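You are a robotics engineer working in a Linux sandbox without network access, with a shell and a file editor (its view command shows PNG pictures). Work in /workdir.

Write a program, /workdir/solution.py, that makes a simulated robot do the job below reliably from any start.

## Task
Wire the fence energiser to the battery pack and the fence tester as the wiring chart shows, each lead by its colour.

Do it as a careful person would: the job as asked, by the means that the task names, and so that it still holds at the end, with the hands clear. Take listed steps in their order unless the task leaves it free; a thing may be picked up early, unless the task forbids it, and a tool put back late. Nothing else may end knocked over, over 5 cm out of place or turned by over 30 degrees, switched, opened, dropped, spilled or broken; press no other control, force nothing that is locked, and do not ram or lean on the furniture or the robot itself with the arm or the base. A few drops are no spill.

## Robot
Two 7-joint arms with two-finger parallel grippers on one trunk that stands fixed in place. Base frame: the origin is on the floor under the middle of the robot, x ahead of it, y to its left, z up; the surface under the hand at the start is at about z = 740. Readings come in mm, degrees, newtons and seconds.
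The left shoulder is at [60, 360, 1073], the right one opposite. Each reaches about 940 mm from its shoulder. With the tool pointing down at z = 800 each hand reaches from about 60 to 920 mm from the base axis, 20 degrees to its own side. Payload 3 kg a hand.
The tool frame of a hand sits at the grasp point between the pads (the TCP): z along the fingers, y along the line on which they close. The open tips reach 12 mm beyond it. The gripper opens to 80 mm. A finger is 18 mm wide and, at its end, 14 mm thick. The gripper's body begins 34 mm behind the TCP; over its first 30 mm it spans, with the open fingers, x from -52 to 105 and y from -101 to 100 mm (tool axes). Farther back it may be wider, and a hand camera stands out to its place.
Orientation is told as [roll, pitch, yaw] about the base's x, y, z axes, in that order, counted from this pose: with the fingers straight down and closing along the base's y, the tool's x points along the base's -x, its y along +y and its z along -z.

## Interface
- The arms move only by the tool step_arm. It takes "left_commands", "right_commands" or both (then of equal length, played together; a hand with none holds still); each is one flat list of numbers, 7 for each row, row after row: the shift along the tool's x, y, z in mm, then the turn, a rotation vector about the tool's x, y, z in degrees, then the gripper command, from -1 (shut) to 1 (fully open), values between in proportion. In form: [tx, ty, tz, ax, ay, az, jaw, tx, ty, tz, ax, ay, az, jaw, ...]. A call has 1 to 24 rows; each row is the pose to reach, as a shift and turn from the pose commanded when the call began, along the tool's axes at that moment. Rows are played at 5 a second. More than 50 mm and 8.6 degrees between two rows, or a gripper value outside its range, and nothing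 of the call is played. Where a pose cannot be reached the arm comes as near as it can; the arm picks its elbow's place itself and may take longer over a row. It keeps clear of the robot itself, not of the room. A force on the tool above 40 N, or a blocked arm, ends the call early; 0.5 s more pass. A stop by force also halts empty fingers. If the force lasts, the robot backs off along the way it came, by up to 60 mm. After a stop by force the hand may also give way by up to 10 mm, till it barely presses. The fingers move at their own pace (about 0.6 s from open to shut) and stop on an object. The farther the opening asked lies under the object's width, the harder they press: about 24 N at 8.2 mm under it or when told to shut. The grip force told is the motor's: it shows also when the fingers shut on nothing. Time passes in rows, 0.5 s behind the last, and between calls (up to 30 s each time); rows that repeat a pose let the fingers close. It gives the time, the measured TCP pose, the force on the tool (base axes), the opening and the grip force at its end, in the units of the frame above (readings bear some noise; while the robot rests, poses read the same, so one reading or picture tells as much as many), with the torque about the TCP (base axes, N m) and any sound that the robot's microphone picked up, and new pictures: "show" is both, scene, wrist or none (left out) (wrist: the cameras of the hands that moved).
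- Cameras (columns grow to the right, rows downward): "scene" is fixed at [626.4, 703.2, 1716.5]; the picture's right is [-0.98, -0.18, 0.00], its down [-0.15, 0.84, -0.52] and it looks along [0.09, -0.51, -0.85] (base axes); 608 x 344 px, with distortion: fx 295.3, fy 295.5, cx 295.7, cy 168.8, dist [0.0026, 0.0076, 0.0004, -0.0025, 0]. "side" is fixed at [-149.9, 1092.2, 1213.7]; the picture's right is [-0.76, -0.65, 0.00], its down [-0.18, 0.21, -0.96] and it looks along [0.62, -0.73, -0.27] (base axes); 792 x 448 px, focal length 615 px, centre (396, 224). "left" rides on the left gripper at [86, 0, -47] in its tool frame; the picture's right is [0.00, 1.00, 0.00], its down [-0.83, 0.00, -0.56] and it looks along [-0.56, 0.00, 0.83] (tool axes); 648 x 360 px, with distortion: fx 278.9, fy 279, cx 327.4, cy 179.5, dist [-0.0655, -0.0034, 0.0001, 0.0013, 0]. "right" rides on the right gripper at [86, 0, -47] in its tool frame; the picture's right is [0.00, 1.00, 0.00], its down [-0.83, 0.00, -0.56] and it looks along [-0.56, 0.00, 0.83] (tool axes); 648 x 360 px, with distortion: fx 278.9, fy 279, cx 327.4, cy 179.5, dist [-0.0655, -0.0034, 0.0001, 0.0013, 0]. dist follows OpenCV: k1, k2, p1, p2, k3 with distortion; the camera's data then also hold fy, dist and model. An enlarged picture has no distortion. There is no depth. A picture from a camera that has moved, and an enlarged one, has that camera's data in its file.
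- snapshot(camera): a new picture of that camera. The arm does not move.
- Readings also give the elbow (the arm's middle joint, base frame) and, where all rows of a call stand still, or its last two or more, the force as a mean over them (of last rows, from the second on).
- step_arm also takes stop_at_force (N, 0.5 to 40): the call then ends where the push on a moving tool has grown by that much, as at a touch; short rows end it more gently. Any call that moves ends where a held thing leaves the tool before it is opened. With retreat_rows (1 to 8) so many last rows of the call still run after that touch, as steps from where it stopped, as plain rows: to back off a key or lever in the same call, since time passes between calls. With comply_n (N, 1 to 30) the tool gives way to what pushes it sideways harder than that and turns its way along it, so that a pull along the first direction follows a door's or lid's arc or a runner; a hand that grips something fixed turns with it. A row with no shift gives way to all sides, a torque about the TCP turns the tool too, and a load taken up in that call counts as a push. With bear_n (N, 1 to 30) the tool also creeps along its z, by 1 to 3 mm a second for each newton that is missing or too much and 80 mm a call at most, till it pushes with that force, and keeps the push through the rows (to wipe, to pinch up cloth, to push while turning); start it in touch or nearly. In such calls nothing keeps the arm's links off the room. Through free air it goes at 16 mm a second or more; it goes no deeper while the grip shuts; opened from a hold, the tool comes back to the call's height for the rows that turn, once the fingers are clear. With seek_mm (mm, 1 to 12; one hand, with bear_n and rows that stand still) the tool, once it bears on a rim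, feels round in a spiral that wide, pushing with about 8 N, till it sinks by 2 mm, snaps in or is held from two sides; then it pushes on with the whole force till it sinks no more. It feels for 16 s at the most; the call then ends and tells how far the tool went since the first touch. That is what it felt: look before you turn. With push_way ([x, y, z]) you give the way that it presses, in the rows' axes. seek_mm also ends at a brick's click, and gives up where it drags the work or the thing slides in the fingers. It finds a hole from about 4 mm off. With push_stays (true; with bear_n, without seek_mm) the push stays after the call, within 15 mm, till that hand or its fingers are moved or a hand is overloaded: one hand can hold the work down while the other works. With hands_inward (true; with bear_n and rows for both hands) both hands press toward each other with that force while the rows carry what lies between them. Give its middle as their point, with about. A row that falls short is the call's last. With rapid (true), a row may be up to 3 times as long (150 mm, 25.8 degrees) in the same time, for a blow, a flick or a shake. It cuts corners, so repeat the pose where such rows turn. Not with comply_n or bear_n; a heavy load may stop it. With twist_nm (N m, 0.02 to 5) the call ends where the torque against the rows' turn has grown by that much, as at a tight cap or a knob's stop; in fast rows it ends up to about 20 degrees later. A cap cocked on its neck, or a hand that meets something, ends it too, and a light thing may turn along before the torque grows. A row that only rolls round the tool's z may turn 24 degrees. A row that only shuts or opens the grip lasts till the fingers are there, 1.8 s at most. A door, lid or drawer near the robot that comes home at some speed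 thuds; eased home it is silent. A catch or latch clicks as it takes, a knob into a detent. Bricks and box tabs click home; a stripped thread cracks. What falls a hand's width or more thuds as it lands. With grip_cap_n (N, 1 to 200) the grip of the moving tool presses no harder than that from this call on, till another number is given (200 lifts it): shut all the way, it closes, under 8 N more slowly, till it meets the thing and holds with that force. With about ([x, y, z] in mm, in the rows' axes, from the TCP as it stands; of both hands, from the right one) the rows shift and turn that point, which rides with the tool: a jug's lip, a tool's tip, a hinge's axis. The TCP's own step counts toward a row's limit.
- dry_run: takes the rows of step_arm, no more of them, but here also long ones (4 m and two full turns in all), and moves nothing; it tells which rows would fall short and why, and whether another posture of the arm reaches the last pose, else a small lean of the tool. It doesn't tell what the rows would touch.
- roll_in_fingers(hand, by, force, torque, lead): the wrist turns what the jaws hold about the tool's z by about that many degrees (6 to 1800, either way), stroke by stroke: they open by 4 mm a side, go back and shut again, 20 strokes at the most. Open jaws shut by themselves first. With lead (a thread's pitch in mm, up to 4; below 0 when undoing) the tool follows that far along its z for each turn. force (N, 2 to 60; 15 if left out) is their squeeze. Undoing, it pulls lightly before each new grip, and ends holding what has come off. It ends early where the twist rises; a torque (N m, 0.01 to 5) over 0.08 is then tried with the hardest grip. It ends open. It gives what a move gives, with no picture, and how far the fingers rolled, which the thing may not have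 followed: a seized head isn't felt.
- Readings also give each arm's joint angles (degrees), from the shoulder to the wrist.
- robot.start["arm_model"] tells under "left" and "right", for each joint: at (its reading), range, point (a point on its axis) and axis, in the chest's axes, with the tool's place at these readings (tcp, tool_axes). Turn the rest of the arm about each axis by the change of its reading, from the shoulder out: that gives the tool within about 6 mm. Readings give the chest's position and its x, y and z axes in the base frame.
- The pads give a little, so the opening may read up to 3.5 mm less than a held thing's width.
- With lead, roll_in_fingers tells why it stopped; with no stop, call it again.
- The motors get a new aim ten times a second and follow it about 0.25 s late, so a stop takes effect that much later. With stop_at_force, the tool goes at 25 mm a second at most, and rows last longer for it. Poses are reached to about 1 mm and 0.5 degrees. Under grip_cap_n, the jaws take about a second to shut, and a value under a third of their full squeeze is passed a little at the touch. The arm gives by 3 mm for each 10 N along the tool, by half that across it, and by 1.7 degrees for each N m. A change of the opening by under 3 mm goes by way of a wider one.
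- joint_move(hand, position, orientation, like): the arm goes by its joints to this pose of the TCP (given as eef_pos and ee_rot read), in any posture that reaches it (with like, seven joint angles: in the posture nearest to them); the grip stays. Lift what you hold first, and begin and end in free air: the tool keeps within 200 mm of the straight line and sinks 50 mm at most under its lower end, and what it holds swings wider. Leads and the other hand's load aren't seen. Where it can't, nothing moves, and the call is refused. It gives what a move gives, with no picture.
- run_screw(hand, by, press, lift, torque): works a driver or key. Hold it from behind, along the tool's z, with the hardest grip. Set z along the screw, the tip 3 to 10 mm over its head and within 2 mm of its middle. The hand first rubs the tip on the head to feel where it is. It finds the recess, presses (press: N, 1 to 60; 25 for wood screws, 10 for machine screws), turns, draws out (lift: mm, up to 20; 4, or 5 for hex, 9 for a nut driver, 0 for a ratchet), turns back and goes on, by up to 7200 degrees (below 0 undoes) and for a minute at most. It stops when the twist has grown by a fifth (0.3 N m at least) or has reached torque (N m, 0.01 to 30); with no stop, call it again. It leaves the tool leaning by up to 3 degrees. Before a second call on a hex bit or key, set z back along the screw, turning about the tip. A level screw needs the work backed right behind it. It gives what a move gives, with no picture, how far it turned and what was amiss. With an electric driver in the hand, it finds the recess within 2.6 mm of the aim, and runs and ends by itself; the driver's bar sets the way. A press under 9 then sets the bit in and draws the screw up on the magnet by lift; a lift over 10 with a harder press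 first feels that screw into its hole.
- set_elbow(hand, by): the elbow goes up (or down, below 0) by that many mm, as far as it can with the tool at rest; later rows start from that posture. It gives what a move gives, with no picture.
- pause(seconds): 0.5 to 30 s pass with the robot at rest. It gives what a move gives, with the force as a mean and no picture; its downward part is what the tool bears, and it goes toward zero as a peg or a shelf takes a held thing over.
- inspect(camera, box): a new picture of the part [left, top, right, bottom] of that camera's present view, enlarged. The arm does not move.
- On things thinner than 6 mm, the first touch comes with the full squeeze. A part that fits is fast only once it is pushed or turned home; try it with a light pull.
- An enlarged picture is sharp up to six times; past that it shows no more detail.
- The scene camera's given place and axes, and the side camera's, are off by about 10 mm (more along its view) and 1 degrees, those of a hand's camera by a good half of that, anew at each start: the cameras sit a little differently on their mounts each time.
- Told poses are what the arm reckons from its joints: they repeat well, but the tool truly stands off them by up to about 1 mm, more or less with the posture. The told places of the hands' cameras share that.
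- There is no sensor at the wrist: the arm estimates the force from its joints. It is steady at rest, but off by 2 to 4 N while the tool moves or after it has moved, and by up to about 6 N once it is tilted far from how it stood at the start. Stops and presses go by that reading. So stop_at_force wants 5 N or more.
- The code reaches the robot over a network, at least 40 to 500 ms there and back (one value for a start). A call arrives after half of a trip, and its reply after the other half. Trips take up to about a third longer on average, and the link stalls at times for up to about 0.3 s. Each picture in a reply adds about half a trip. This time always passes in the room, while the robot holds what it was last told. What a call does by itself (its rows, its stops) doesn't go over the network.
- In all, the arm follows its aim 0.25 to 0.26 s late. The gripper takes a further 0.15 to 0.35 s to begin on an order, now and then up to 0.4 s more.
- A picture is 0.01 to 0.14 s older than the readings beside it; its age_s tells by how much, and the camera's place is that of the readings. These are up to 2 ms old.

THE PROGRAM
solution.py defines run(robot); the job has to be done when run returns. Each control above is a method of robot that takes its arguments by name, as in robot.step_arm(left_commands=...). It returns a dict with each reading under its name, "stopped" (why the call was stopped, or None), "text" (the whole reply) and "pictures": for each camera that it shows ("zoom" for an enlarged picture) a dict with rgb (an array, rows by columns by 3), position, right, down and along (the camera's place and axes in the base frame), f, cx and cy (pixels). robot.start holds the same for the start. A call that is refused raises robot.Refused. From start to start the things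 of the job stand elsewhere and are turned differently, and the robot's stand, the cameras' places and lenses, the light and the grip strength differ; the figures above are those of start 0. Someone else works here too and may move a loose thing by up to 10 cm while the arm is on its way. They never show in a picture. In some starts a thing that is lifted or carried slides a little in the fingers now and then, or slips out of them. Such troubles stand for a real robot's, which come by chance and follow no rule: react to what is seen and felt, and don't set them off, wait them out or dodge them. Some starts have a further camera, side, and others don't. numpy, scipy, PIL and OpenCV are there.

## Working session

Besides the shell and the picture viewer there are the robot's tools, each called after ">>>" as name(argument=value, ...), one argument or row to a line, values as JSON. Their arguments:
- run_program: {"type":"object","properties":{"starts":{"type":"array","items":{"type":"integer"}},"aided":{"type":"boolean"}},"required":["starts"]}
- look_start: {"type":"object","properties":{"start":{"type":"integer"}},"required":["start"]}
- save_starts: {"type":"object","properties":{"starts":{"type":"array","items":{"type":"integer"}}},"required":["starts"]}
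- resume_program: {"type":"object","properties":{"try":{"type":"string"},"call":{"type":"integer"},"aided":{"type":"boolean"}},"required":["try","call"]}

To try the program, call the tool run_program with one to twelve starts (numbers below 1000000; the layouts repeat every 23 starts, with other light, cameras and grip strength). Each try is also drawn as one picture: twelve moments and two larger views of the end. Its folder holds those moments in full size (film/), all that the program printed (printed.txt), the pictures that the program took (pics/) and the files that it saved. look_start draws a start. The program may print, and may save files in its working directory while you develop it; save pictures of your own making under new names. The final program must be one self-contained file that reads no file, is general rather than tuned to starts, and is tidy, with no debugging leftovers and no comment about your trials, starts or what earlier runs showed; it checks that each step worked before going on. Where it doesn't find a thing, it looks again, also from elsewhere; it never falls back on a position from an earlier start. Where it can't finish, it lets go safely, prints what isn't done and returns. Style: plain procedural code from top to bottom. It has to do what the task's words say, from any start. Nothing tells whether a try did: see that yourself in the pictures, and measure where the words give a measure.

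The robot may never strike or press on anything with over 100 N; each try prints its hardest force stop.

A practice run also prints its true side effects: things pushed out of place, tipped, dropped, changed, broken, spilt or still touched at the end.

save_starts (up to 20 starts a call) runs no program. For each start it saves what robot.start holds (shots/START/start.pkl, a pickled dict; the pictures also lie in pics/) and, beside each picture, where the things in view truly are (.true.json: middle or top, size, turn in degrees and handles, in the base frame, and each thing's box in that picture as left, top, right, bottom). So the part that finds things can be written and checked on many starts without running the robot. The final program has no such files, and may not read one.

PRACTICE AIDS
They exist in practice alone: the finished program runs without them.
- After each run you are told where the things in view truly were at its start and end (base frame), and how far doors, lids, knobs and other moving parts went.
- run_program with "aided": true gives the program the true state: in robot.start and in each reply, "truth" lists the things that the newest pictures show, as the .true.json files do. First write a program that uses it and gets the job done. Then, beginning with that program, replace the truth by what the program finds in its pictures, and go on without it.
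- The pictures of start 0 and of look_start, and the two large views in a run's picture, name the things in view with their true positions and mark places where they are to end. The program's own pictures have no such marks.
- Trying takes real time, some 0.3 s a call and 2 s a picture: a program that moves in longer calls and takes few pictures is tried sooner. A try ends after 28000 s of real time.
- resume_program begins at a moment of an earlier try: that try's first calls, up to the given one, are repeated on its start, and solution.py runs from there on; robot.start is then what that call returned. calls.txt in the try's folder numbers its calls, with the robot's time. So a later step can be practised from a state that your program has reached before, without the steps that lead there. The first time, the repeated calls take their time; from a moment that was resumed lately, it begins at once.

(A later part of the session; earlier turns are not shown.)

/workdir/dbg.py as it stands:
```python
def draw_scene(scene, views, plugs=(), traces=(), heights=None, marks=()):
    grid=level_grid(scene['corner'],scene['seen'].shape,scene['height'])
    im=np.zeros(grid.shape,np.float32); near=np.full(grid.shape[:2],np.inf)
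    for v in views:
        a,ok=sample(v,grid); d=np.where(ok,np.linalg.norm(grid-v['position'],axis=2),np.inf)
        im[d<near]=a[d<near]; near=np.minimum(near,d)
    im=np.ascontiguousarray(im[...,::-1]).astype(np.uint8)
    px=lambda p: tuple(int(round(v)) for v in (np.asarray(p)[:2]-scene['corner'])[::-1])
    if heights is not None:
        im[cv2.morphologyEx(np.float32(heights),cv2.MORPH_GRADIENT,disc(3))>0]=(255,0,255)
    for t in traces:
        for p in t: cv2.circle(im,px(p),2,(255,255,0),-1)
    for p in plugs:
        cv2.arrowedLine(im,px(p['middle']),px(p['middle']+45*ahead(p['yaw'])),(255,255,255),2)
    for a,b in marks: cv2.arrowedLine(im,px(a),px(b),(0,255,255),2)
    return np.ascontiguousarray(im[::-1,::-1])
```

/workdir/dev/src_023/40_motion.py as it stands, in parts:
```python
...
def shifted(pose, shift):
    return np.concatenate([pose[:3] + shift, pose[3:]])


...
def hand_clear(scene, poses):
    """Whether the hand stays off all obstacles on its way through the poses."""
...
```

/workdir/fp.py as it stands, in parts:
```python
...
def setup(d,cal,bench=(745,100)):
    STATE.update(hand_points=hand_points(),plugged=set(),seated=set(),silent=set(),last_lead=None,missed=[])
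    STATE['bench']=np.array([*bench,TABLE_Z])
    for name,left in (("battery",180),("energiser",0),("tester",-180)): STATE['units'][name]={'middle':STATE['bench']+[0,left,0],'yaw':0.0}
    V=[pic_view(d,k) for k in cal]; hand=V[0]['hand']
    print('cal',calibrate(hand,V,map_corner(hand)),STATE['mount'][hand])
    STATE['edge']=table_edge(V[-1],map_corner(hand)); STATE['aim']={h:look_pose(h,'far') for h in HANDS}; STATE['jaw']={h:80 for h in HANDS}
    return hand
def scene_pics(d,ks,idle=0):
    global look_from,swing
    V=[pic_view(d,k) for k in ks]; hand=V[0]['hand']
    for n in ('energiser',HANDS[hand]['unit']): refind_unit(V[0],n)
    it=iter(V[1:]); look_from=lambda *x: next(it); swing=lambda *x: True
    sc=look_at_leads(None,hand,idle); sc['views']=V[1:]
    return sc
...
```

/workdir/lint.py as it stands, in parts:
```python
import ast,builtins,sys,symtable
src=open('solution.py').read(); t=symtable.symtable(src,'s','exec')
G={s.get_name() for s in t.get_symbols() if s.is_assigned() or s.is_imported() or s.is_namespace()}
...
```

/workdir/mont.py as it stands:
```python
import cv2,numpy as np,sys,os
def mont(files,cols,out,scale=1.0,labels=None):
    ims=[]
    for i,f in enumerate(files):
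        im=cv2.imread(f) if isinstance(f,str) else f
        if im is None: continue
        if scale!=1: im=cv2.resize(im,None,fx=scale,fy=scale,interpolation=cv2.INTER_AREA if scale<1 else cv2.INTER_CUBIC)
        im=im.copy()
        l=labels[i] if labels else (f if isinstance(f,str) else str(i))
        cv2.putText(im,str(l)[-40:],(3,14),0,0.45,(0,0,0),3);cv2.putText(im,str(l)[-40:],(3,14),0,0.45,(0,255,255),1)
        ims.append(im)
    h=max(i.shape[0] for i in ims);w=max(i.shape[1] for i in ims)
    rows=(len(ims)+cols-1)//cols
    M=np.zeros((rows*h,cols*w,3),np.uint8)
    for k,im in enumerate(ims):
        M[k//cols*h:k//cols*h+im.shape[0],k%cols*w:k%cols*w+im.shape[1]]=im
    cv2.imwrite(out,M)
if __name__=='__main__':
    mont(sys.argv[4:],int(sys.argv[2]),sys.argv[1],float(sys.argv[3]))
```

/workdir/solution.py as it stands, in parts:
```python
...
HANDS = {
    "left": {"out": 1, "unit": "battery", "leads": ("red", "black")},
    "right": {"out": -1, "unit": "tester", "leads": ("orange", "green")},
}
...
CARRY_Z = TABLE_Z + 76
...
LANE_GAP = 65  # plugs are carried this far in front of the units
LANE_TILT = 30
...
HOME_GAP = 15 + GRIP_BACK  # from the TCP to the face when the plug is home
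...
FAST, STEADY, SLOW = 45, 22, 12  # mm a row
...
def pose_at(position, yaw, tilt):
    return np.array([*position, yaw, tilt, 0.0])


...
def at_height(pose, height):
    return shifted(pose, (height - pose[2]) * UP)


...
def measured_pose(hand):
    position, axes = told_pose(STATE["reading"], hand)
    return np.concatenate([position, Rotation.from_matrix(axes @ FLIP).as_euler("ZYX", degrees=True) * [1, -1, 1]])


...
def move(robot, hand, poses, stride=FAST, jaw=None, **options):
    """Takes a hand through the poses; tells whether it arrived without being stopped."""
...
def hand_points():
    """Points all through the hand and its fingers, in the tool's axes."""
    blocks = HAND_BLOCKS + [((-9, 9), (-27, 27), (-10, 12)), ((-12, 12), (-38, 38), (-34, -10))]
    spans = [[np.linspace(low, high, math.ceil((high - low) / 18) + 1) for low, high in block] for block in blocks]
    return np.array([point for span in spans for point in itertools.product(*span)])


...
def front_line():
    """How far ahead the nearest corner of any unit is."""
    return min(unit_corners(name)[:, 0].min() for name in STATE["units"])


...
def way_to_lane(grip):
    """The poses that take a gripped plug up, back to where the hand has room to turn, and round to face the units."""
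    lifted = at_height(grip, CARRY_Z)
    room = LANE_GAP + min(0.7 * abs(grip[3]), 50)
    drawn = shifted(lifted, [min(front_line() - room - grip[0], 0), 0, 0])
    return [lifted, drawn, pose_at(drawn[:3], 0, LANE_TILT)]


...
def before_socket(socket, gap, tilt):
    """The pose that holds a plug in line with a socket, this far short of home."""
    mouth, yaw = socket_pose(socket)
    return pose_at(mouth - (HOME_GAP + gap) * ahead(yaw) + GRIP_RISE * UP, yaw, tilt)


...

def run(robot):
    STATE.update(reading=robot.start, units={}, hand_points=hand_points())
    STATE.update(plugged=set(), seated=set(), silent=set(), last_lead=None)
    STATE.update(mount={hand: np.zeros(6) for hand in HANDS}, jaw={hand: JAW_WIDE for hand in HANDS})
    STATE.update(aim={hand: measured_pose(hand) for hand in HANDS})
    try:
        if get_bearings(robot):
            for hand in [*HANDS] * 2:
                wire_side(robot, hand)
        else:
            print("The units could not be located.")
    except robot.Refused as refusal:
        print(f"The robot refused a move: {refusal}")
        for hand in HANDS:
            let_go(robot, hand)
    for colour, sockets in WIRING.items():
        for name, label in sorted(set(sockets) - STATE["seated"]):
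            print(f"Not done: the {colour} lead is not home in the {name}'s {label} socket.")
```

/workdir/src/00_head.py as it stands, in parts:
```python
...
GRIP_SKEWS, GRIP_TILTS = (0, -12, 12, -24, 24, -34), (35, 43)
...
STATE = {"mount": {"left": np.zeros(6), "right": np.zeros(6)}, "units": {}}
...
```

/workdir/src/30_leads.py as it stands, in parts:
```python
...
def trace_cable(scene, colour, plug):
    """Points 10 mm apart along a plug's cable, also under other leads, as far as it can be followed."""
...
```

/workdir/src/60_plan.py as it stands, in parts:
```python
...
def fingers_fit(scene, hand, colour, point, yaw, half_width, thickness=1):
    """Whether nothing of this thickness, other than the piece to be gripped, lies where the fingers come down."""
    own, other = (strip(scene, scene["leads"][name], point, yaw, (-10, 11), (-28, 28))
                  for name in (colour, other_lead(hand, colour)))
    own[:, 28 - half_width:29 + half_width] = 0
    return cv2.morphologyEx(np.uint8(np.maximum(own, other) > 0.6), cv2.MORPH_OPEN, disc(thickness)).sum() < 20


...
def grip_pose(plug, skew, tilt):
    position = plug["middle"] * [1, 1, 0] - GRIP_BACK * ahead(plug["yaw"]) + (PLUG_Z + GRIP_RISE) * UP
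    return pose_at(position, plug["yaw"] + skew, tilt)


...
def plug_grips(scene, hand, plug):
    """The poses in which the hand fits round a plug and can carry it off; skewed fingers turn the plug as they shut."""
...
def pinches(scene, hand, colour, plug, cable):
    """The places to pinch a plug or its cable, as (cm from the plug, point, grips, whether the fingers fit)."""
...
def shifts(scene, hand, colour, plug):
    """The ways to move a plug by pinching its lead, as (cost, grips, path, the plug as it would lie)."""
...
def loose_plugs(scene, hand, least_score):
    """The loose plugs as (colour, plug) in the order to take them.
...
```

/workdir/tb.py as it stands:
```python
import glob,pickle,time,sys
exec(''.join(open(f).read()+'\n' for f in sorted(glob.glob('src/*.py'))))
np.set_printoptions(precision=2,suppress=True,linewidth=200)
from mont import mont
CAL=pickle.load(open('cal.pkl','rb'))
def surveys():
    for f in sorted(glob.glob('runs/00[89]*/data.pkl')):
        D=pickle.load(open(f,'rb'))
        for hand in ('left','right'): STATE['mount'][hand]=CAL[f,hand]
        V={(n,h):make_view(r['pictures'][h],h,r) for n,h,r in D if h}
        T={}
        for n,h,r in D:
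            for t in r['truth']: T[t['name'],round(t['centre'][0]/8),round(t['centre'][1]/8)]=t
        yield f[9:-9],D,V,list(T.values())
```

View /workdir/v/a.png

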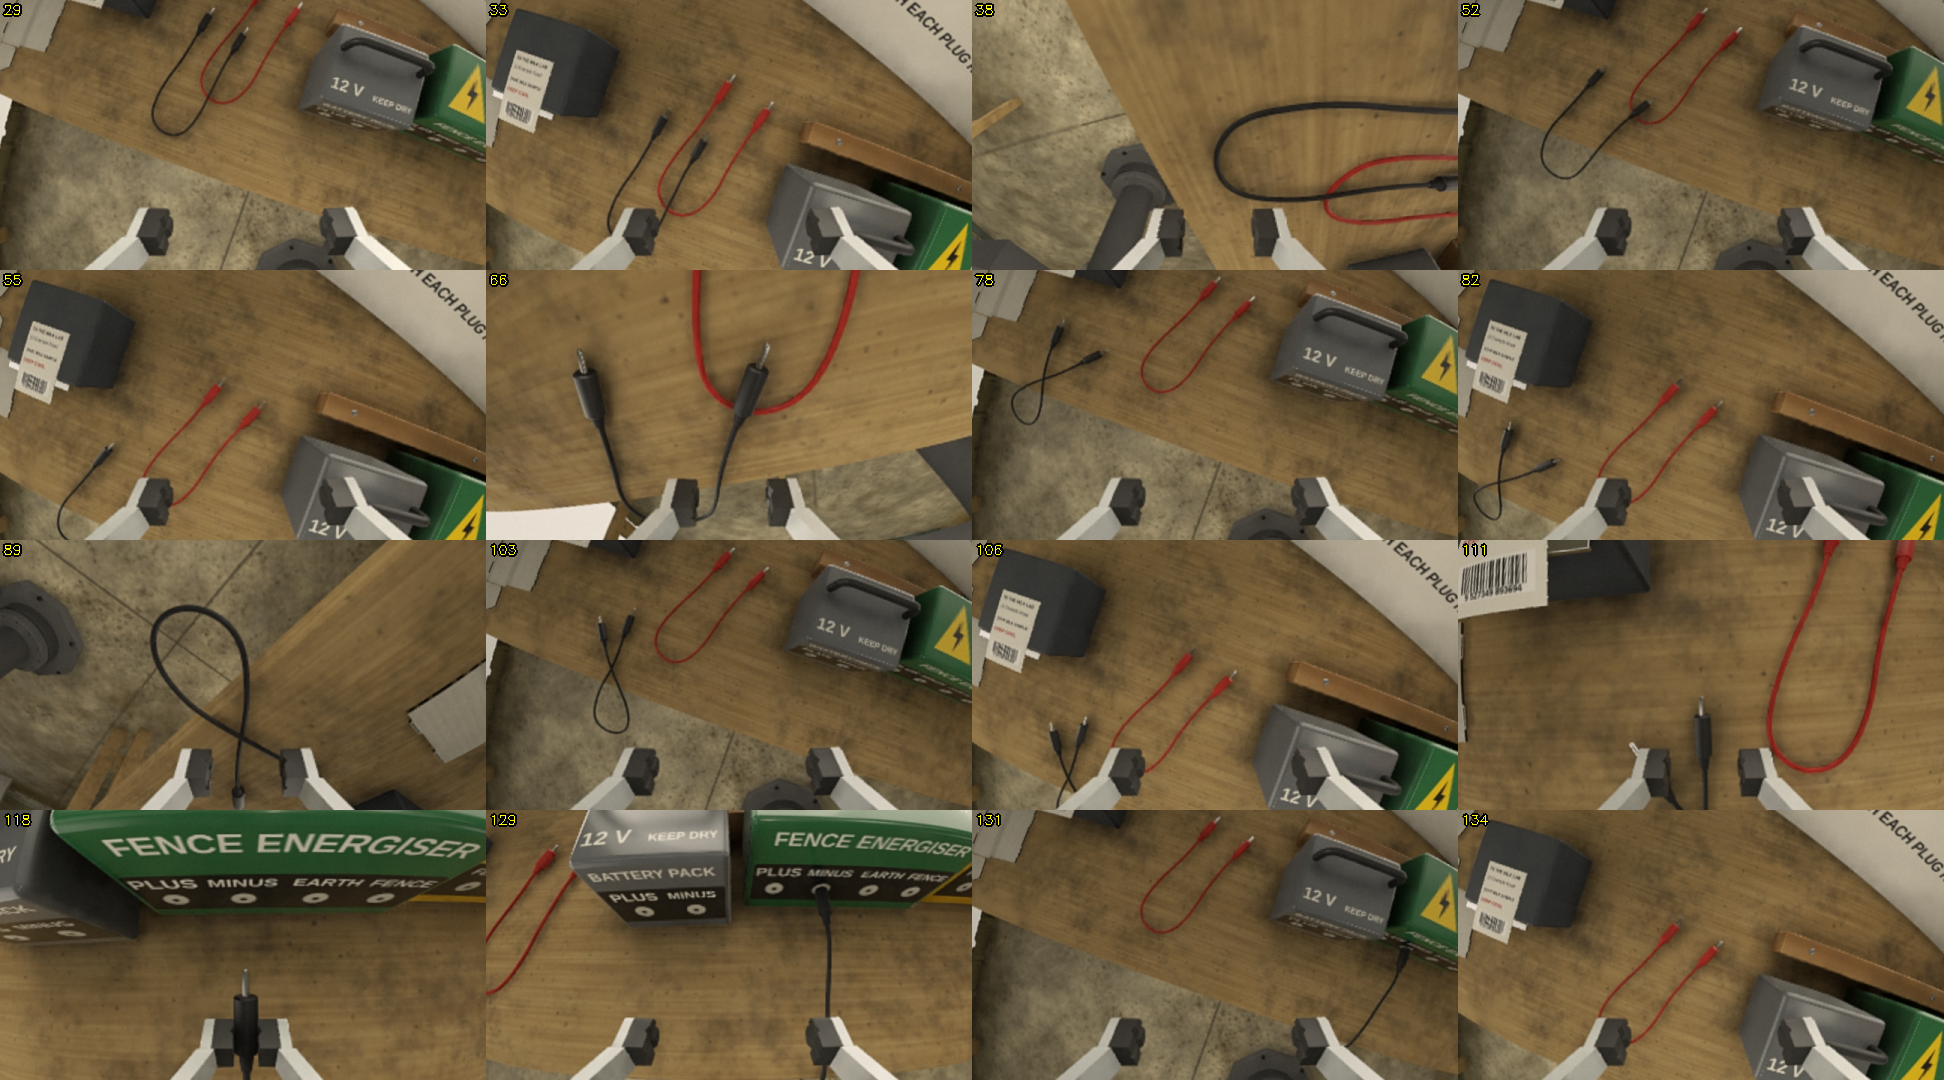

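```bash
cd /workdir && cat tp.py | head -40; cat > t26.py <<'EOF'
exec(open('fp.py').read())
d='025_start589'; hand=setup(d,(4,6,9,11),(745,200))
for ks in ((26,29,33),(49,52,55),(76,78,82),(100,103,106)):
    sc=scene_pics(d,ks,0)
    STATE['last_lead']='black' if ks[0]>30 else None
    P=loose_plugs(sc,hand,0.6); print(ks,[(c,p['middle'][:2].round(),p['yaw']) for c,p in P], STATE['units']['battery'],STATE['edge'])
    c,p=P[0]
    print('grips',[g.round() for g in plug_grips(sc,hand,p)][:2],fingers_fit(sc, hand, c, grip_pose(p, 0, 0)[:3], p["yaw"], 10))
    for st,pt,g,f in pinches(sc,hand,c,p,trace_cable(sc,c,p)): print('  ',st,pt.round(),len(g),f)
    S=sorted(shifts(sc,hand,c,p),key=lambda s:s[0])
    n=0
    for s in S:
        moved=s[3]
        ok=any(hand_clear(sc, [grip_pose(moved, np.clip(-moved["yaw"], -12, 12), tilt)]) for tilt in GRIP_TILTS)
        g=[x for x in s[1] if hand_clear(sc,([x]+[shifted(x,pl) for pl in s[2]])[::-1])]
        print(round(s[0]),ok,len(g),s[1][0].round(),s[2][-1].round(),s[3]['middle'].round(),round(s[3]['yaw']))
        n+=1
        if n>11: break
EOF
python t26.py
```

```text
import sys,io,copy
exec(open('tb.py').read()); exec(open('dbg.py').read())
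LOG=io.StringIO()
in_reach=lambda *a: True
_c={}
def load(run,s):
    if (run,s) not in _c: _c.clear(); _c[run,s]=pickle.load(open(f'runs/{run}_start{s}/views.pkl','rb'))
    return _c[run,s]
def scene_of(run,s,k,idle=0):
    D=[d for d in load(run,s) if 'look_at_leads' in d['by']]
    if 2*k>len(D): return None,None
    a,b=D[2*k-2:2*k]; STATE.update(copy.deepcopy(b['state'])); STATE['hand_points']=hand_points()
    hand=a['view']['hand']; it=iter([a['view'],b['view']])
    global look_from,swing
    look_from=lambda *x: next(it); swing=lambda *x: True
    sc=look_at_leads(None,hand,idle); sc['views']=[a['view'],b['view']]
    return sc,hand
cal True [  2.    -5.24 -12.38  -0.13  -0.4    0.53]
(26, 29, 33) [('black', array([785., 571.]), -12.0), ('black', array([799., 637.]), -12.0), ('red', array([858., 500.]), -14.0), ('red', array([876., 566.]), -14.0)] {'middle': array([711.61, 379.93, 740.  ]), 'yaw': np.float64(1.5), 'score': np.float32(0.843197)} 556.0
grips [array([778., 572., 756., -12.,  35.,   0.]), array([778., 572., 756., -12.,  43.,   0.])] False
   0 [785. 571. 746.] 32 True
   1 [749. 579. 746.] 25 False
   3 [729. 582. 746.] 25 False
   5 [710. 584. 746.] 25 False
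   7 [690. 587. 746.] 25 False
   9 [670. 588. 746.] 25 False
   11 [650. 592. 746.] 25 True
   13 [631. 598. 746.] 25 True
   15 [613. 606. 746.] 25 True
   17 [602. 622. 746.] 25 True
   19 [602. 642. 746.] 25 True
   21 [612. 660. 746.] 25 True
   23 [629. 669. 746.] 25 True
   25 [649. 669. 746.] 25 True
55 True 25 [602. 642. 752.  76.   0.   0.] [-116.  100.   16.] [653. 639. 746.] -22
58 True 25 [612. 660. 752.  46.   0.   0.] [-126.   80.   16.] [654. 641. 746.] -15
61 True 25 [602. 642. 752.  76.   0.   0.] [-98. 120.  16.] [661. 644. 746.] -28
65 True 25 [602. 642. 752.  76.   0.   0.] [-98. 140.  16.] [654. 655. 746.] -31
66 True 25 [629. 669. 752.  11.   0.   0.] [-143.   60.   16.] [649. 642. 746.] -8
67 True 25 [612. 660. 752.  46.   0.   0.] [-108.  120.   16.] [655. 656. 746.] -24
68 True 25 [602. 642. 752.  76.   0.   0.] [-116.  120.   16.] [647. 649. 746.] -26
69 True 25 [602. 622. 752. 105.   0.   0.] [-116.  100.   16.] [652. 629. 746.] -26
70 True 25 [612. 660. 752.  46.   0.   0.] [-126.  100.   16.] [648. 651. 746.] -19
70 True 25 [602. 642. 752.  76.   0.   0.] [-80. 160.  16.] [660. 662. 746.] -36
72 True 25 [613. 606. 752. 142.   0.   0.] [-109. -180.   16.] [647. 528. 746.] 35
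72 True 25 [602. 642. 752.  76.   0.   0.] [-80. 140.  16.] [667. 650. 746.] -33
(49, 52, 55) [('black', array([650., 622.]), -32.0), ('black', array([673., 716.]), -24.0), ('red', array([809., 521.]), -25.0), ('red', array([820., 587.]), -21.0)] {'middle': array([711.21, 380.11, 740.  ]), 'yaw': np.float64(1.5), 'score': np.float32(0.8483325)} 556.0
grips [array([644., 626., 756., -20.,  35.,   0.]), array([644., 626., 756., -20.,  43.,   0.])] False
   0 [650. 622. 746.] 35 True
   1 [619. 642. 746.] 25 True
   3 [601. 651. 746.] 25 True
   5 [583. 660. 746.] 25 True
   7 [565. 668. 746.] 25 True
106 True 24 [619. 642. 752. -30.   0.   0.] [ 11. 180.  16.] [658. 846. 746.] 42
114 True 35 [650. 622. 756. -32.   0.   0.] [-2. 60. 16.] [648. 682. 746.] -11
117 True 25 [601. 651. 752. -26.   0.   0.] [ 11. 160.  16.] [652. 852. 746.] 44
124 True 20 [619. 642. 752. -30.   0.   0.] [ 29. 180.  16.] [677. 845. 746.] 40
125 True 25 [601. 651. 752. -26.   0.   0.] [-7. 40. 16.] [650. 682. 746.] -11
127 True 24 [601. 651. 752. -26.   0.   0.] [ 29. 160.  16.] [671. 850. 746.] 42
128 True 25 [601. 651. 752. -26.   0.   0.] [ 11. 180.  16.] [647. 875. 746.] 50
130 True 24 [601. 651. 752. -26.   0.   0.] [ 29. 180.  16.] [668. 874. 746.] 47
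133 True 35 [650. 622. 756. -32.   0.   0.] [-20.  60.  16.] [630. 682. 746.] -14
135 True 24 [650. 622. 756. -32.   0.   0.] [  -2. -120.   16.] [648. 502. 746.] -63
137 True 25 [601. 651. 752. -26.   0.   0.] [  29. -100.   16.] [658. 501. 746.] -63
139 True 25 [601. 651. 752. -26.   0.   0.] [-25.  40.  16.] [632. 680. 746.] -13
(76, 78, 82) [('black', array([649., 734.]), -47.0), ('red', array([808., 522.]), -24.0), ('red', array([820., 587.]), -21.0)] {'middle': array([711.21, 379.95, 740.  ]), 'yaw': np.float64(1.5), 'score': np.float32(0.837238)} 556.0
grips [array([644., 739., 756., -23.,  35.,   0.]), array([644., 739., 756., -23.,  43.,   0.])] True
   0 [649. 734. 746.] 25 True
   1 [624. 761. 746.] 21 True
   3 [611. 776. 746.] 22 True
   5 [598. 791. 746.] 25 True
   7 [587. 808. 746.] 25 False
   9 [575. 823. 746.] 25 False
   11 [562. 839. 746.] 25 True
68 True 25 [562. 839. 752. 134.   0.   0.] [ -22. -120.   16.] [676. 714. 746.] 1
68 True 25 [562. 839. 752. 134.   0.   0.] [ -22. -180.   16.] [668. 707. 746.] 24
70 True 25 [562. 839. 752. 134.   0.   0.] [ -22. -160.   16.] [673. 710. 746.] 17
70 True 25 [562. 839. 752. 134.   0.   0.] [ -22. -140.   16.] [676. 712. 746.] 9
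71 True 25 [562. 839. 752. 134.   0.   0.] [ -22. -100.   16.] [675. 716. 746.] -6
73 True 25 [562. 839. 752. 134.   0.   0.] [-22. -80.  16.] [670. 718. 746.] -14
78 True 9 [649. 734. 756. 133.   0.   0.] [ 17. 140.  16.] [666. 874. 746.] 1
85 True 9 [649. 734. 756. 133.   0.   0.] [ 17. 160.  16.] [666. 894. 746.] 8
86 True 18 [624. 761. 752. 132.   0.   0.] [  6. 120.  16.] [667. 884. 746.] 6
89 True 25 [562. 839. 752. 134.   0.   0.] [ -4. -40.  16.] [667. 717. 746.] -33
93 True 25 [598. 791. 752. 126.   0.   0.] [ -4. -80.  16.] [670. 724. 746.] 11
93 True 22 [611. 776. 752. 131.   0.   0.] [  1. 100.  16.] [669. 880. 746.] 5
(100, 103, 106) [('black', array([666., 700.]), -3.0), ('black', array([638., 740.]), 32.0), ('red', array([808., 522.]), -24.0), ('red', array([820., 587.]), -21.0)] {'middle': array([711.21, 380.2 , 740.  ]), 'yaw': np.float64(1.5), 'score': np.float32(0.8429689)} 556.0
grips [array([659., 700., 756.,  -3.,  35.,   0.]), array([659., 700., 756.,  -3.,  43.,   0.])] True
   0 [666. 700. 746.] 28 True
   1 [629. 702. 746.] 25 False
   3 [609. 702. 746.] 25 False
   5 [589. 704. 746.] 25 True
   7 [573. 694. 746.] 25 False
86 True 25 [666. 700. 756.  -3.   0.   0.] [-18. 120.  16.] [648. 820. 746.] 34
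87 True 21 [666. 700. 756.  -3.   0.   0.] [ -0. 120.  16.] [666. 820. 746.] 32
92 True 25 [666. 700. 756.  -3.   0.   0.] [-18. 140.  16.] [648. 840. 746.] 38
92 True 21 [666. 700. 756.  -3.   0.   0.] [ -0. 140.  16.] [666. 840. 746.] 37
97 True 24 [666. 700. 756.  -3.   0.   0.] [-18. 160.  16.] [648. 860. 746.] 42
98 True 21 [666. 700. 756.  -3.   0.   0.] [ -0. 160.  16.] [666. 860. 746.] 40
98 True 18 [666. 700. 756.  -3.   0.   0.] [ 18. 100.  16.] [684. 800. 746.] 25
100 True 19 [666. 700. 756.  -3.   0.   0.] [36.  0. 16.] [702. 700. 746.] -7
100 True 27 [666. 700. 756.  -3.   0.   0.] [-36. 100.  16.] [630. 800. 746.] 31
102 True 24 [666. 700. 756.  -3.   0.   0.] [-18. 180.  16.] [648. 880. 746.] 45
103 True 21 [666. 700. 756.  -3.   0.   0.] [ -0. 180.  16.] [666. 880. 746.] 44
104 True 17 [666. 700. 756.  -3.   0.   0.] [ 18. 120.  16.] [684. 820. 746.] 29
```

```bash
cd /workdir && for d in runs/*_start*; do s=${d##*start}; if [ $((s % 23)) = 14 ]; then echo $d $(wc -l < $d/calls.txt) $(cat $d/printed.txt | grep -c "Not done"); fi; done 2>/dev/null; ls runs/025_start566/pics | grep left.png | head -40 | tr '\n' ' '; echo; ls runs/025_start612/pics | grep left.png | head -40 | tr '\n' ' '
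```

```text
runs/008_start14 10 0
runs/012_start129 484 0
runs/013_start129 398 1
runs/014_start221 323 0
runs/017_start290 356 0
runs/020_start336 315 0
runs/021_start359 387 0
runs/023_start497 299 0
runs/024_start520 402 0
runs/024_start543 371 0
runs/025_start566 305 0
runs/025_start589 370 1
runs/025_start612 288 0
000_left.png 004_left.png 007_left.png 009_left.png 012_left.png 027_left.png 030_left.png 034_left.png 039_left.png 051_left.png 054_left.png 057_left.png 062_left.png 072_left.png 075_left.png 078_left.png 083_left.png 091_left.png 102_left.png 104_left.png 108_left.png 113_left.png 121_left.png 132_left.png 134_left.png 137_left.png 142_left.png 151_left.png 153_left.png 157_left.png 161_left.png 168_left.png 178_left.png 181_left.png 184_left.png 188_left.png 195_left.png 205_left.png 347_left.png 
000_left.png 004_left.png 006_left.png 009_left.png 012_left.png 027_left.png 030_left.png 034_left.png 039_left.png 051_left.png 054_left.png 057_left.png 062_left.png 074_left.png 076_left.png 080_left.png 085_left.png 092_left.png 103_left.png 106_left.png 109_left.png 114_left.png 121_left.png 132_left.png 134_left.png 137_left.png 142_left.png 153_left.png 156_left.png 159_left.png 163_left.png 169_left.png 179_left.png 181_left.png 185_left.png 189_left.png 196_left.png 206_left.png 329_left.png 
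```

```bash
cd /workdir && cat > seq2.py <<'EOF'
import sys,cv2,glob
from mont import mont
ims=[];names=[]
for a in sys.argv[1:]:
    if 'start' in a: d=a; continue
    ims.append(cv2.imread(glob.glob(f'runs/{d}/pics/{int(a):03d}_*.png')[0])); names.append(d[-3:]+':'+a)
mont(ims,4,'v/a.png',0.7,names)
EOF
ls runs/024_start520/pics | grep left.png | head -36 | cut -c1-3| tr '\n' ' '; echo; ls runs/024_start543/pics | grep left.png | head -36 | cut -c1-3| tr '\n' ' '; echo;  ls runs/023_start497/pics | grep left.png | head -36 | cut -c1-3| tr '\n' ' '
python seq2.py 025_start566 30 54 75 104 025_start612 30 54 76 106
```

```text
000 004 007 009 012 027 030 034 039 052 056 059 065 071 083 085 089 094 103 106 109 114 123 126 129 134 143 145 149 153 159 217 219 223 227 233 
000 004 007 009 012 027 030 034 039 054 057 060 066 072 084 086 090 095 104 107 110 115 124 126 130 134 144 146 149 154 160 172 174 177 182 187 
000 004 007 009 012 027 030 034 039 051 055 058 063 070 080 083 086 091 101 103 107 111 121 123 126 131 138 148 151 154 158 167 170 173 177 183 
```

View /workdir/v/a.png

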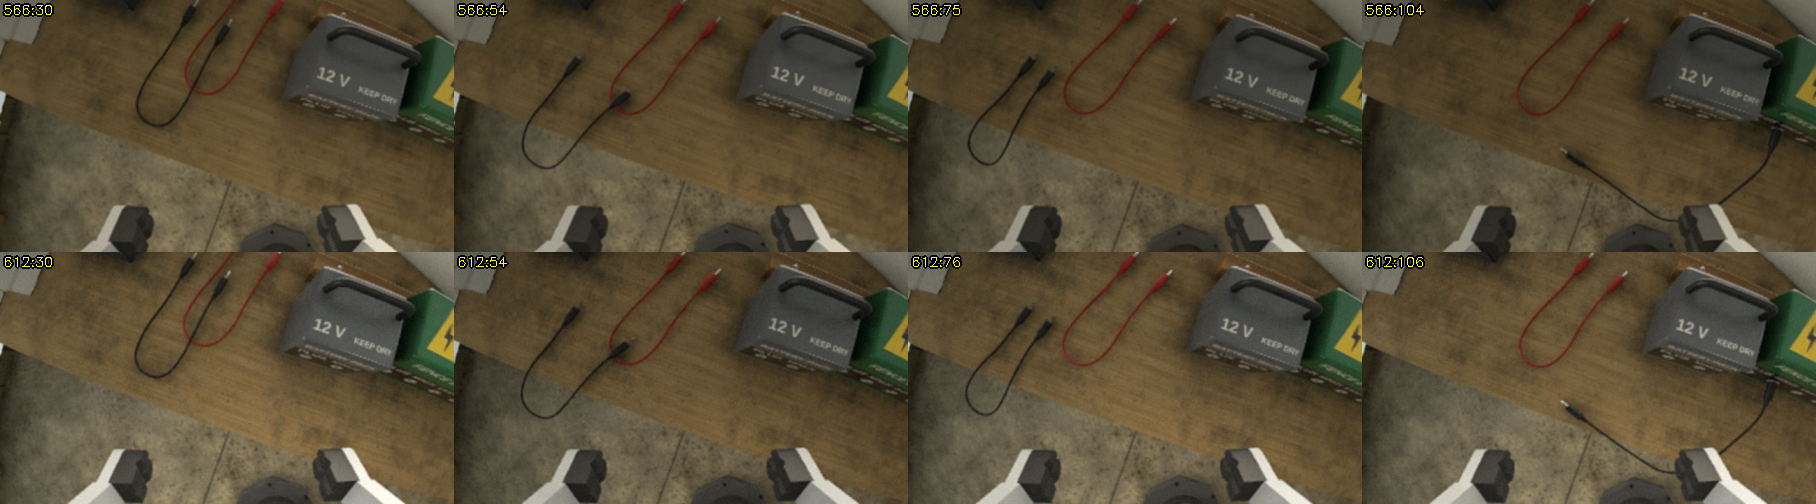

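```bash
cd /workdir && cp solution.py dev/final_025.py && rm -rf dev/src_025 && cp -r src dev/src_025 && cat > mk_exp.py <<'EOF'
import sys
src=open('dev/final_025.py').read()
src=src[:src.index('def run(robot):')]
open('solution.py','w').write(src+open(sys.argv[1]).read())
EOF
cat > exp1.py <<'EOF'
def run(robot):
    STATE.update(reading=robot.start, hand_points=hand_points())
    STATE.update(plugged=set(), seated=set(), silent=set(), last_lead=None)
    STATE.update(jaw={"left":0,"right":80})
    STATE.update(aim={hand: measured_pose(hand) for hand in HANDS})
    STATE["units"]={"battery":{"middle":np.array([711.2,380,740.]),"yaw":1.5},"energiser":{"middle":np.array([745.,200,740.]),"yaw":1.5}}
    hand="left"; grip=STATE["aim"][hand]; print(grip, robot.start["left_width"])
    socket=("energiser","MINUS")
    lookout = at_height(before_socket(socket, LANE_GAP - HOME_GAP, LANE_TILT), CARRY_Z)
    lookout[0] = min(lookout[0], front_line() - LANE_GAP)
    trail=pose_at(at_height(lookout,870)[:3],-60,LANE_TILT)
    print(move(robot, hand, [*way_to_lane(grip), trail], STEADY), STATE["reading"]["text"])
    robot.snapshot(camera="side")
    print(move(robot, hand, [lookout], STEADY))
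    robot.snapshot(camera="side")
    move(robot, hand, [pose_at(lookout[:3], lookout[3], LANE_TILT + 21)], STEADY)
    robot.snapshot(camera="side")
    move(robot, hand, [before_socket(socket,25,35)], STEADY)
    robot.snapshot(camera="side")
EOF
python mk_exp.py exp1.py
```

```text
(no output)
```

>>> resume_program(
  try="025_start589",
  call=90,
)

```text
start 589: the program ran to its end; ended at 225 s after 9 calls; force stops 0; side effects: fe black lead a is still touched; picture: runs/026_start589/film.png
truly, at the start (base frame, mm): red lead middle [755.0, 563.0, 743.0]; red plug middle [878.0, 566.0, 746.0], turned -105.0 degrees; red plug middle [861.0, 500.0, 746.0], turned -105.0 degrees; black lead middle [677.0, 627.0, 744.0]; black plug middle [801.0, 637.0, 746.0], turned -101.0 degrees; black plug middle [787.0, 571.0, 746.0], turned -102.0 degrees; green lead middle [570.0, -98.0, 741.0]; green plug middle [690.0, -67.0, 746.0], turned -91.0 degrees; green plug middle [688.0, -135.0, 746.0], turned -91.0 degrees; orange lead middle [751.0, -149.0, 743.0]; orange plug middle [874.0, -110.0, 746.0], turned -114.0 degrees; orange plug middle [847.0, -172.0, 746.0], turned -114.0 degrees; fence tester middle [795.0, 20.0, 795.0], turned -90.0 degrees; fence energiser middle [785.0, 200.0, 800.0], turned -91.0 degrees
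truly, at the end (base frame, mm): red lead middle [706.0, 598.0, 743.0]; red plug middle [822.0, 586.0, 747.0], turned -111.0 degrees; red plug middle [810.0, 522.0, 746.0], turned -114.0 degrees; black lead middle [599.0, 370.0, 754.0]; black plug middle [707.0, 226.0, 782.0], turned -88.0 degrees; black plug middle [562.0, 570.0, 747.0], turned -16.0 degrees; green lead middle [570.0, -98.0, 741.0]; green plug middle [690.0, -67.0, 746.0], turned -91.0 degrees; green plug middle [688.0, -135.0, 746.0], turned -91.0 degrees; orange lead middle [751.0, -149.0, 743.0]; orange plug middle [874.0, -110.0, 746.0], turned -114.0 degrees; orange plug middle [847.0, -172.0, 746.0], turned -114.0 degrees; fence energiser middle [785.0, 200.0, 800.0], turned -91.0 degrees; battery pack middle [761.0, 382.0, 811.0], turned -88.0 degrees; fence tester middle [795.0, 20.0, 795.0], turned -90.0 degrees; wiring chart middle [1080.0, 281.0, 873.0], turned -107.0 degrees
[ 6.565e+02  6.993e+02  7.554e+02 -2.000e+00  3.500e+01  1.000e-01] 12.0
True time: 216.1
left_eef_pos: [644.3, 224.8, 871.8]
left_ee_rot: [-0.1, 30.3, 120.2]
left_contact_force: [-1.0, 0.3, -0.8]
left_wrist_torque: [0.0, 0.12, 0.01]
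left_width: 12.0
left_finger_force: 22.0
left_joint angles: [-59.0, 55.8, 64.5, 124.5, -59.0, 22.7, -198.5]
left_elbow: [269.0, 562.9, 1221.0]
right_eef_pos: [581.1, -91.0, 990.1]
right_ee_rot: [0.3, 35.0, 160.3]
right_contact_force: [0.3, 0.2, -0.6]
right_wrist_torque: [-0.12, -0.03, -0.15]
right_width: 80.0
right_finger_force: 0.1
right_joint angles: [6.9, 7.0, 24.0, 128.5, -57.6, 35.2, -84.2]
right_elbow: [169.0, -312.9, 1377.1]
left joints allow a turn about the tool's z of: [10.0, -360.0]
chest position: [-0.1, 0.0, 1073.3]
chest axes: [[1.0, -0.0001, 0.0], [0.0001, 1.0, 0.0], [0.0, 0.0, 1.0]]
True
```

```bash
cd /workdir && cat > sides.py <<'EOF'
import sys,cv2,glob
from mont import mont
fs=[f for d in sys.argv[2:] for f in sorted(glob.glob(f'runs/{d}/pics/*_{sys.argv[1]}.png'))]
mont([cv2.imread(f) for f in fs],3,'v/a.png',0.75,[f[5:8]+f[-13:-4] for f in fs])
EOF
ls runs/026_start589/pics; python sides.py side 026_start589
```

```text
118_side.json
118_side.png
120_side.json
120_side.png
122_side.json
122_side.png
124_side.json
124_side.png
```

View /workdir/v/a.png

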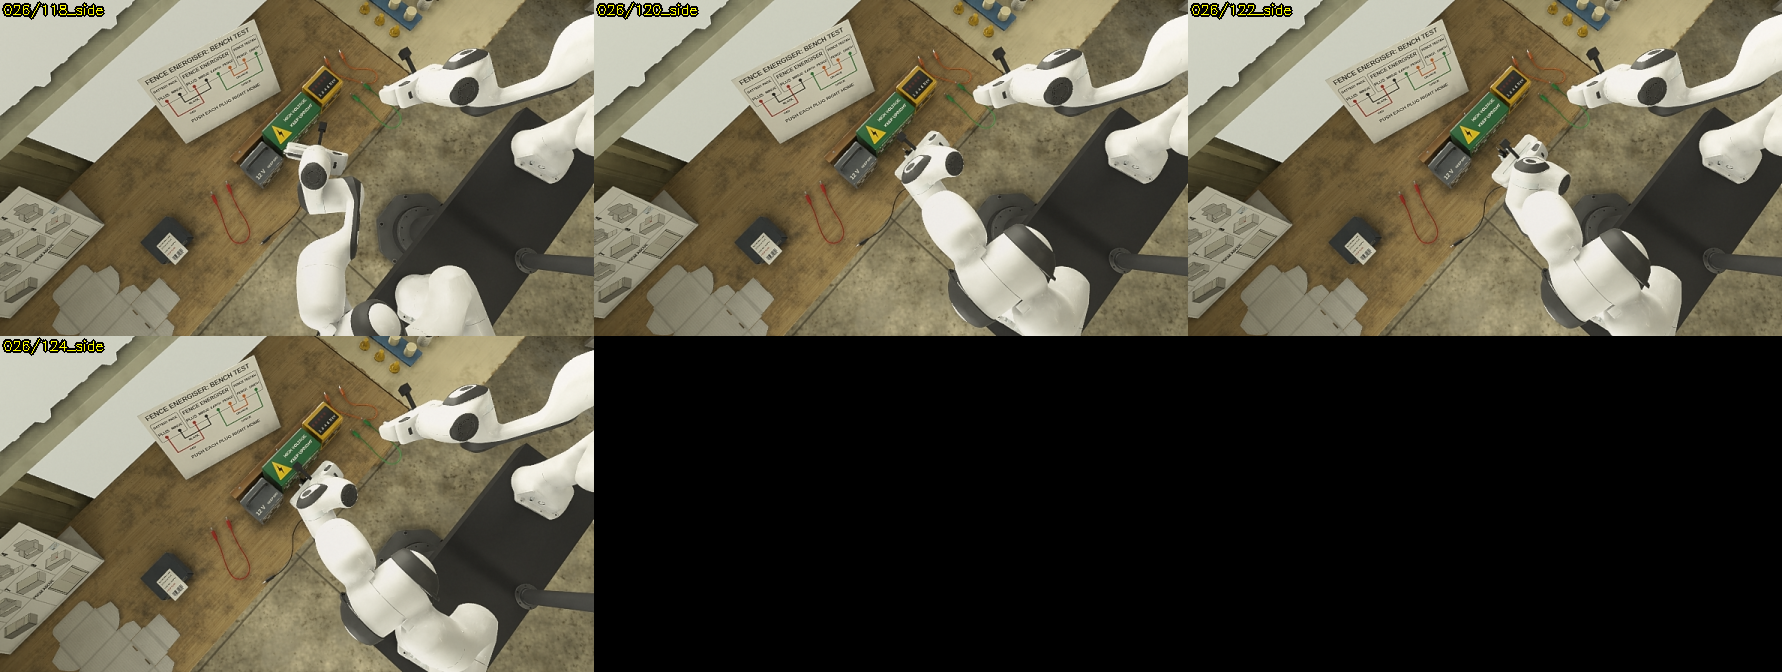

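```bash
cd /workdir && sed -e 's/^    trail=.*/    way=way_to_lane(grip); trail=[at_height(shifted(p,[65,0,0]),TRAVEL_Z) for p in (way[-1],lookout)]/' -e 's/\[\*way_to_lane(grip), trail\], STEADY), STATE\["reading"\]\["text"\])/[*way, *trail], STEADY))/' exp1.py > exp2.py && python mk_exp.py exp2.py && grep -n trail exp2.py
```

```text
11:    way=way_to_lane(grip); trail=[at_height(shifted(p,[65,0,0]),TRAVEL_Z) for p in (way[-1],lookout)]
12:    print(move(robot, hand, [*way, *trail], STEADY))
```

>>> resume_program(
  try="025_start589",
  call=90,
)

```text
start 589: the program ran to its end; ended at 224 s after 9 calls; force stops 0; side effects: fe black lead a is still touched; picture: runs/027_start589/film.png
truly, at the start (base frame, mm): red lead middle [755.0, 563.0, 743.0]; red plug middle [878.0, 566.0, 746.0], turned -105.0 degrees; red plug middle [861.0, 500.0, 746.0], turned -105.0 degrees; black lead middle [677.0, 627.0, 744.0]; black plug middle [801.0, 637.0, 746.0], turned -101.0 degrees; black plug middle [787.0, 571.0, 746.0], turned -102.0 degrees; green lead middle [570.0, -98.0, 741.0]; green plug middle [690.0, -67.0, 746.0], turned -91.0 degrees; green plug middle [688.0, -135.0, 746.0], turned -91.0 degrees; orange lead middle [751.0, -149.0, 743.0]; orange plug middle [874.0, -110.0, 746.0], turned -114.0 degrees; orange plug middle [847.0, -172.0, 746.0], turned -114.0 degrees; fence tester middle [795.0, 20.0, 795.0], turned -90.0 degrees; fence energiser middle [785.0, 200.0, 800.0], turned -91.0 degrees
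truly, at the end (base frame, mm): red lead middle [706.0, 597.0, 743.0]; red plug middle [822.0, 586.0, 747.0], turned -111.0 degrees; red plug middle [810.0, 522.0, 747.0], turned -114.0 degrees; black lead middle [654.0, 350.0, 753.0]; black plug middle [707.0, 226.0, 781.0], turned -88.0 degrees; black plug middle [572.0, 510.0, 747.0], turned 20.0 degrees; green lead middle [570.0, -98.0, 741.0]; green plug middle [690.0, -67.0, 746.0], turned -91.0 degrees; green plug middle [688.0, -135.0, 746.0], turned -91.0 degrees; orange lead middle [751.0, -149.0, 743.0]; orange plug middle [874.0, -110.0, 746.0], turned -114.0 degrees; orange plug middle [847.0, -172.0, 746.0], turned -114.0 degrees; fence energiser middle [785.0, 200.0, 800.0], turned -91.0 degrees; battery pack middle [761.0, 382.0, 811.0], turned -88.0 degrees; fence tester middle [795.0, 20.0, 795.0], turned -90.0 degrees; wiring chart middle [1080.0, 281.0, 873.0], turned -107.0 degrees
[ 6.565e+02  6.993e+02  7.554e+02 -2.000e+00  3.500e+01  1.000e-01] 12.0
True
True
```

```bash
cd /workdir && python sides.py side 027_start589
```

```text
(no output)
```

View /workdir/v/a.png

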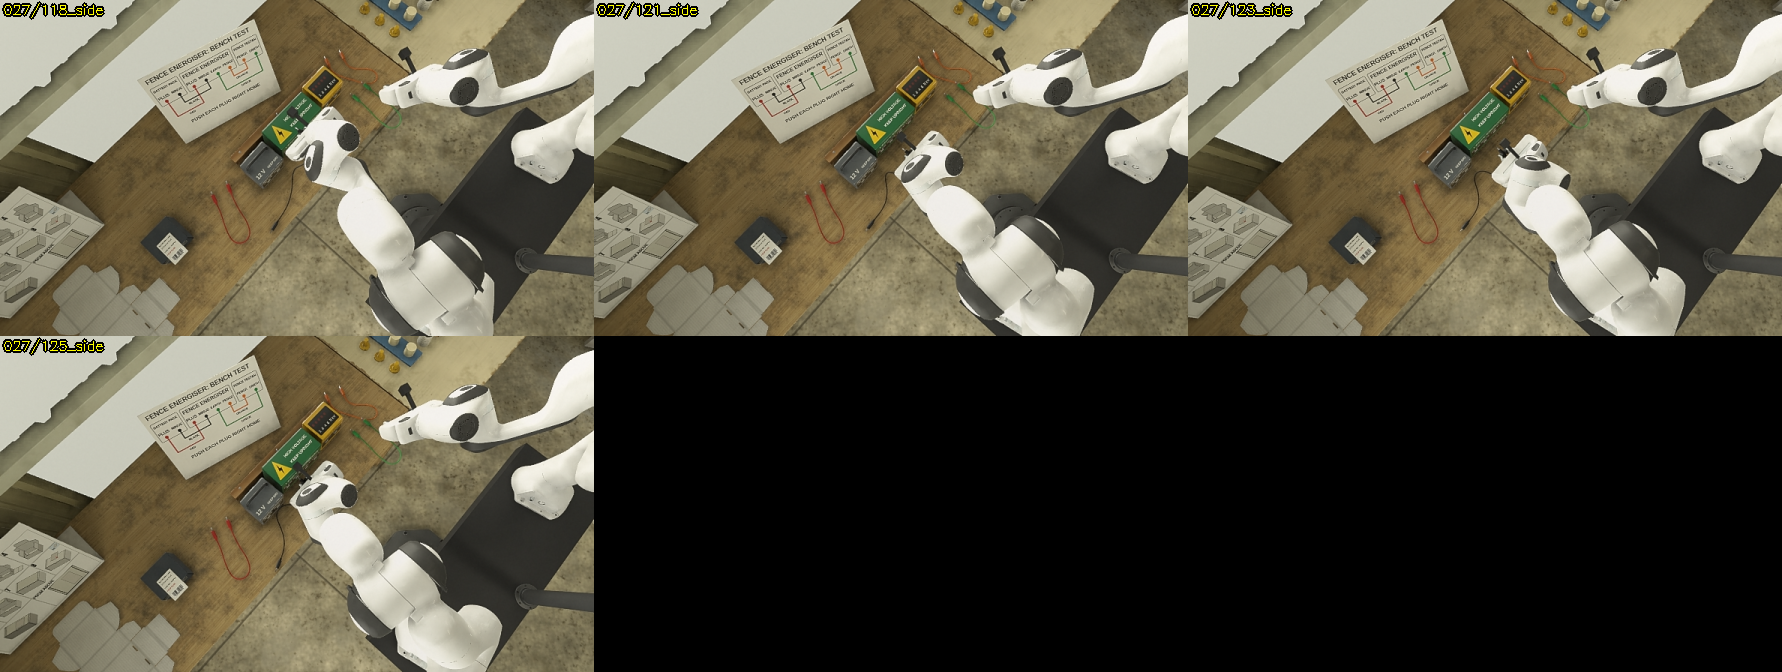

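```bash
cd /workdir && sed -e 's/\[65,0,0\]/[115,0,0]/' -e 's/print(move(robot, hand, \[lookout\], STEADY))/print(move(robot, hand, [at_height(lookout,TRAVEL_Z-40),lookout], STEADY))/' exp2.py > exp3.py && python mk_exp.py exp3.py && sed -n 58,78p runs/025_start612/calls.txt | tr '\n' ';'
```

```text
58 143.4 s snapshot;59 146.9 s joint_move;60 149.2 s step_arm;61 149.3 s snapshot;62 150.1 s dry_run;63 152.9 s step_arm;64 157.4 s step_arm;65 157.5 s snapshot;66 161.2 s step_arm;67 162.8 s step_arm;68 168.3 s step_arm;69 170.7 s step_arm;70 172.8 s step_arm;71 172.9 s snapshot;72 177.8 s step_arm;73 181.1 s step_arm;74 183.3 s step_arm;75 185.6 s step_arm;76 187.0 s step_arm;77 189.1 s step_arm;78 190.5 s step_arm;
```

>>> resume_program(
  try="025_start589",
  call=90,
)

```text
start 589: the program ran to its end; ended at 227 s after 9 calls; force stops 0; side effects: fe black lead a is still touched; picture: runs/028_start589/film.png
truly, at the start (base frame, mm): red lead middle [755.0, 563.0, 743.0]; red plug middle [878.0, 566.0, 746.0], turned -105.0 degrees; red plug middle [861.0, 500.0, 746.0], turned -105.0 degrees; black lead middle [677.0, 627.0, 744.0]; black plug middle [801.0, 637.0, 746.0], turned -101.0 degrees; black plug middle [787.0, 571.0, 746.0], turned -102.0 degrees; green lead middle [570.0, -98.0, 741.0]; green plug middle [690.0, -67.0, 746.0], turned -91.0 degrees; green plug middle [688.0, -135.0, 746.0], turned -91.0 degrees; orange lead middle [751.0, -149.0, 743.0]; orange plug middle [874.0, -110.0, 746.0], turned -114.0 degrees; orange plug middle [847.0, -172.0, 746.0], turned -114.0 degrees; fence tester middle [795.0, 20.0, 795.0], turned -90.0 degrees; fence energiser middle [785.0, 200.0, 800.0], turned -91.0 degrees
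truly, at the end (base frame, mm): red lead middle [705.0, 594.0, 743.0]; red plug middle [823.0, 586.0, 747.0], turned -112.0 degrees; red plug middle [810.0, 522.0, 747.0], turned -114.0 degrees; black lead middle [658.0, 319.0, 765.0]; black plug middle [707.0, 225.0, 782.0], turned -88.0 degrees; black plug middle [602.0, 465.0, 747.0], turned -163.0 degrees; green lead middle [570.0, -98.0, 741.0]; green plug middle [690.0, -67.0, 746.0], turned -91.0 degrees; green plug middle [688.0, -135.0, 746.0], turned -91.0 degrees; orange lead middle [751.0, -149.0, 743.0]; orange plug middle [874.0, -110.0, 746.0], turned -114.0 degrees; orange plug middle [847.0, -172.0, 746.0], turned -114.0 degrees; fence energiser middle [785.0, 200.0, 800.0], turned -91.0 degrees; battery pack middle [761.0, 382.0, 811.0], turned -88.0 degrees; fence tester middle [795.0, 20.0, 795.0], turned -90.0 degrees; wiring chart middle [1080.0, 281.0, 873.0], turned -107.0 degrees
[ 6.565e+02  6.993e+02  7.554e+02 -2.000e+00  3.500e+01  1.000e-01] 12.0
True
True
```

>>> resume_program(
  try="025_start612",
  call=67,
)

```text
start 612: the program ran to its end; ended at 180 s after 9 calls; force stops 0; side effects: fe black lead b is still touched; picture: runs/029_start612/film.png
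truly, at the start (base frame, mm): red lead middle [755.0, 564.0, 743.0]; red plug middle [878.0, 566.0, 746.0], turned -105.0 degrees; red plug middle [861.0, 500.0, 746.0], turned -105.0 degrees; black lead middle [677.0, 627.0, 744.0]; black plug middle [801.0, 637.0, 746.0], turned -101.0 degrees; black plug middle [787.0, 571.0, 746.0], turned -102.0 degrees; green lead middle [570.0, -98.0, 741.0]; green plug middle [690.0, -67.0, 746.0], turned -91.0 degrees; green plug middle [688.0, -134.0, 746.0], turned -91.0 degrees; orange lead middle [751.0, -149.0, 743.0]; orange plug middle [874.0, -110.0, 746.0], turned -114.0 degrees; orange plug middle [847.0, -172.0, 746.0], turned -114.0 degrees
truly, at the end (base frame, mm): red lead middle [700.0, 549.0, 743.0]; red plug middle [826.0, 583.0, 747.0], turned -93.0 degrees; red plug middle [810.0, 518.0, 747.0], turned -80.0 degrees; black lead middle [623.0, 352.0, 750.0]; black plug middle [711.0, 520.0, 747.0], turned -28.0 degrees; black plug middle [706.0, 225.0, 781.0], turned -89.0 degrees; green lead middle [570.0, -98.0, 741.0]; green plug middle [690.0, -67.0, 746.0], turned -91.0 degrees; green plug middle [688.0, -134.0, 746.0], turned -91.0 degrees; orange lead middle [751.0, -149.0, 743.0]; orange plug middle [874.0, -110.0, 746.0], turned -114.0 degrees; orange plug middle [847.0, -172.0, 746.0], turned -114.0 degrees; fence energiser middle [784.0, 201.0, 800.0], turned -91.0 degrees; battery pack middle [761.0, 383.0, 811.0], turned -88.0 degrees; fence tester middle [795.0, 20.0, 795.0], turned -90.0 degrees; wiring chart middle [1080.0, 282.0, 873.0], turned -107.0 degrees
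[658.5 682.7 755.9 -20.   34.9   0. ] 12.0
True
True
```

```bash
cd /workdir && python sides.py side 028_start589 029_start612
```

```text
(no output)
```

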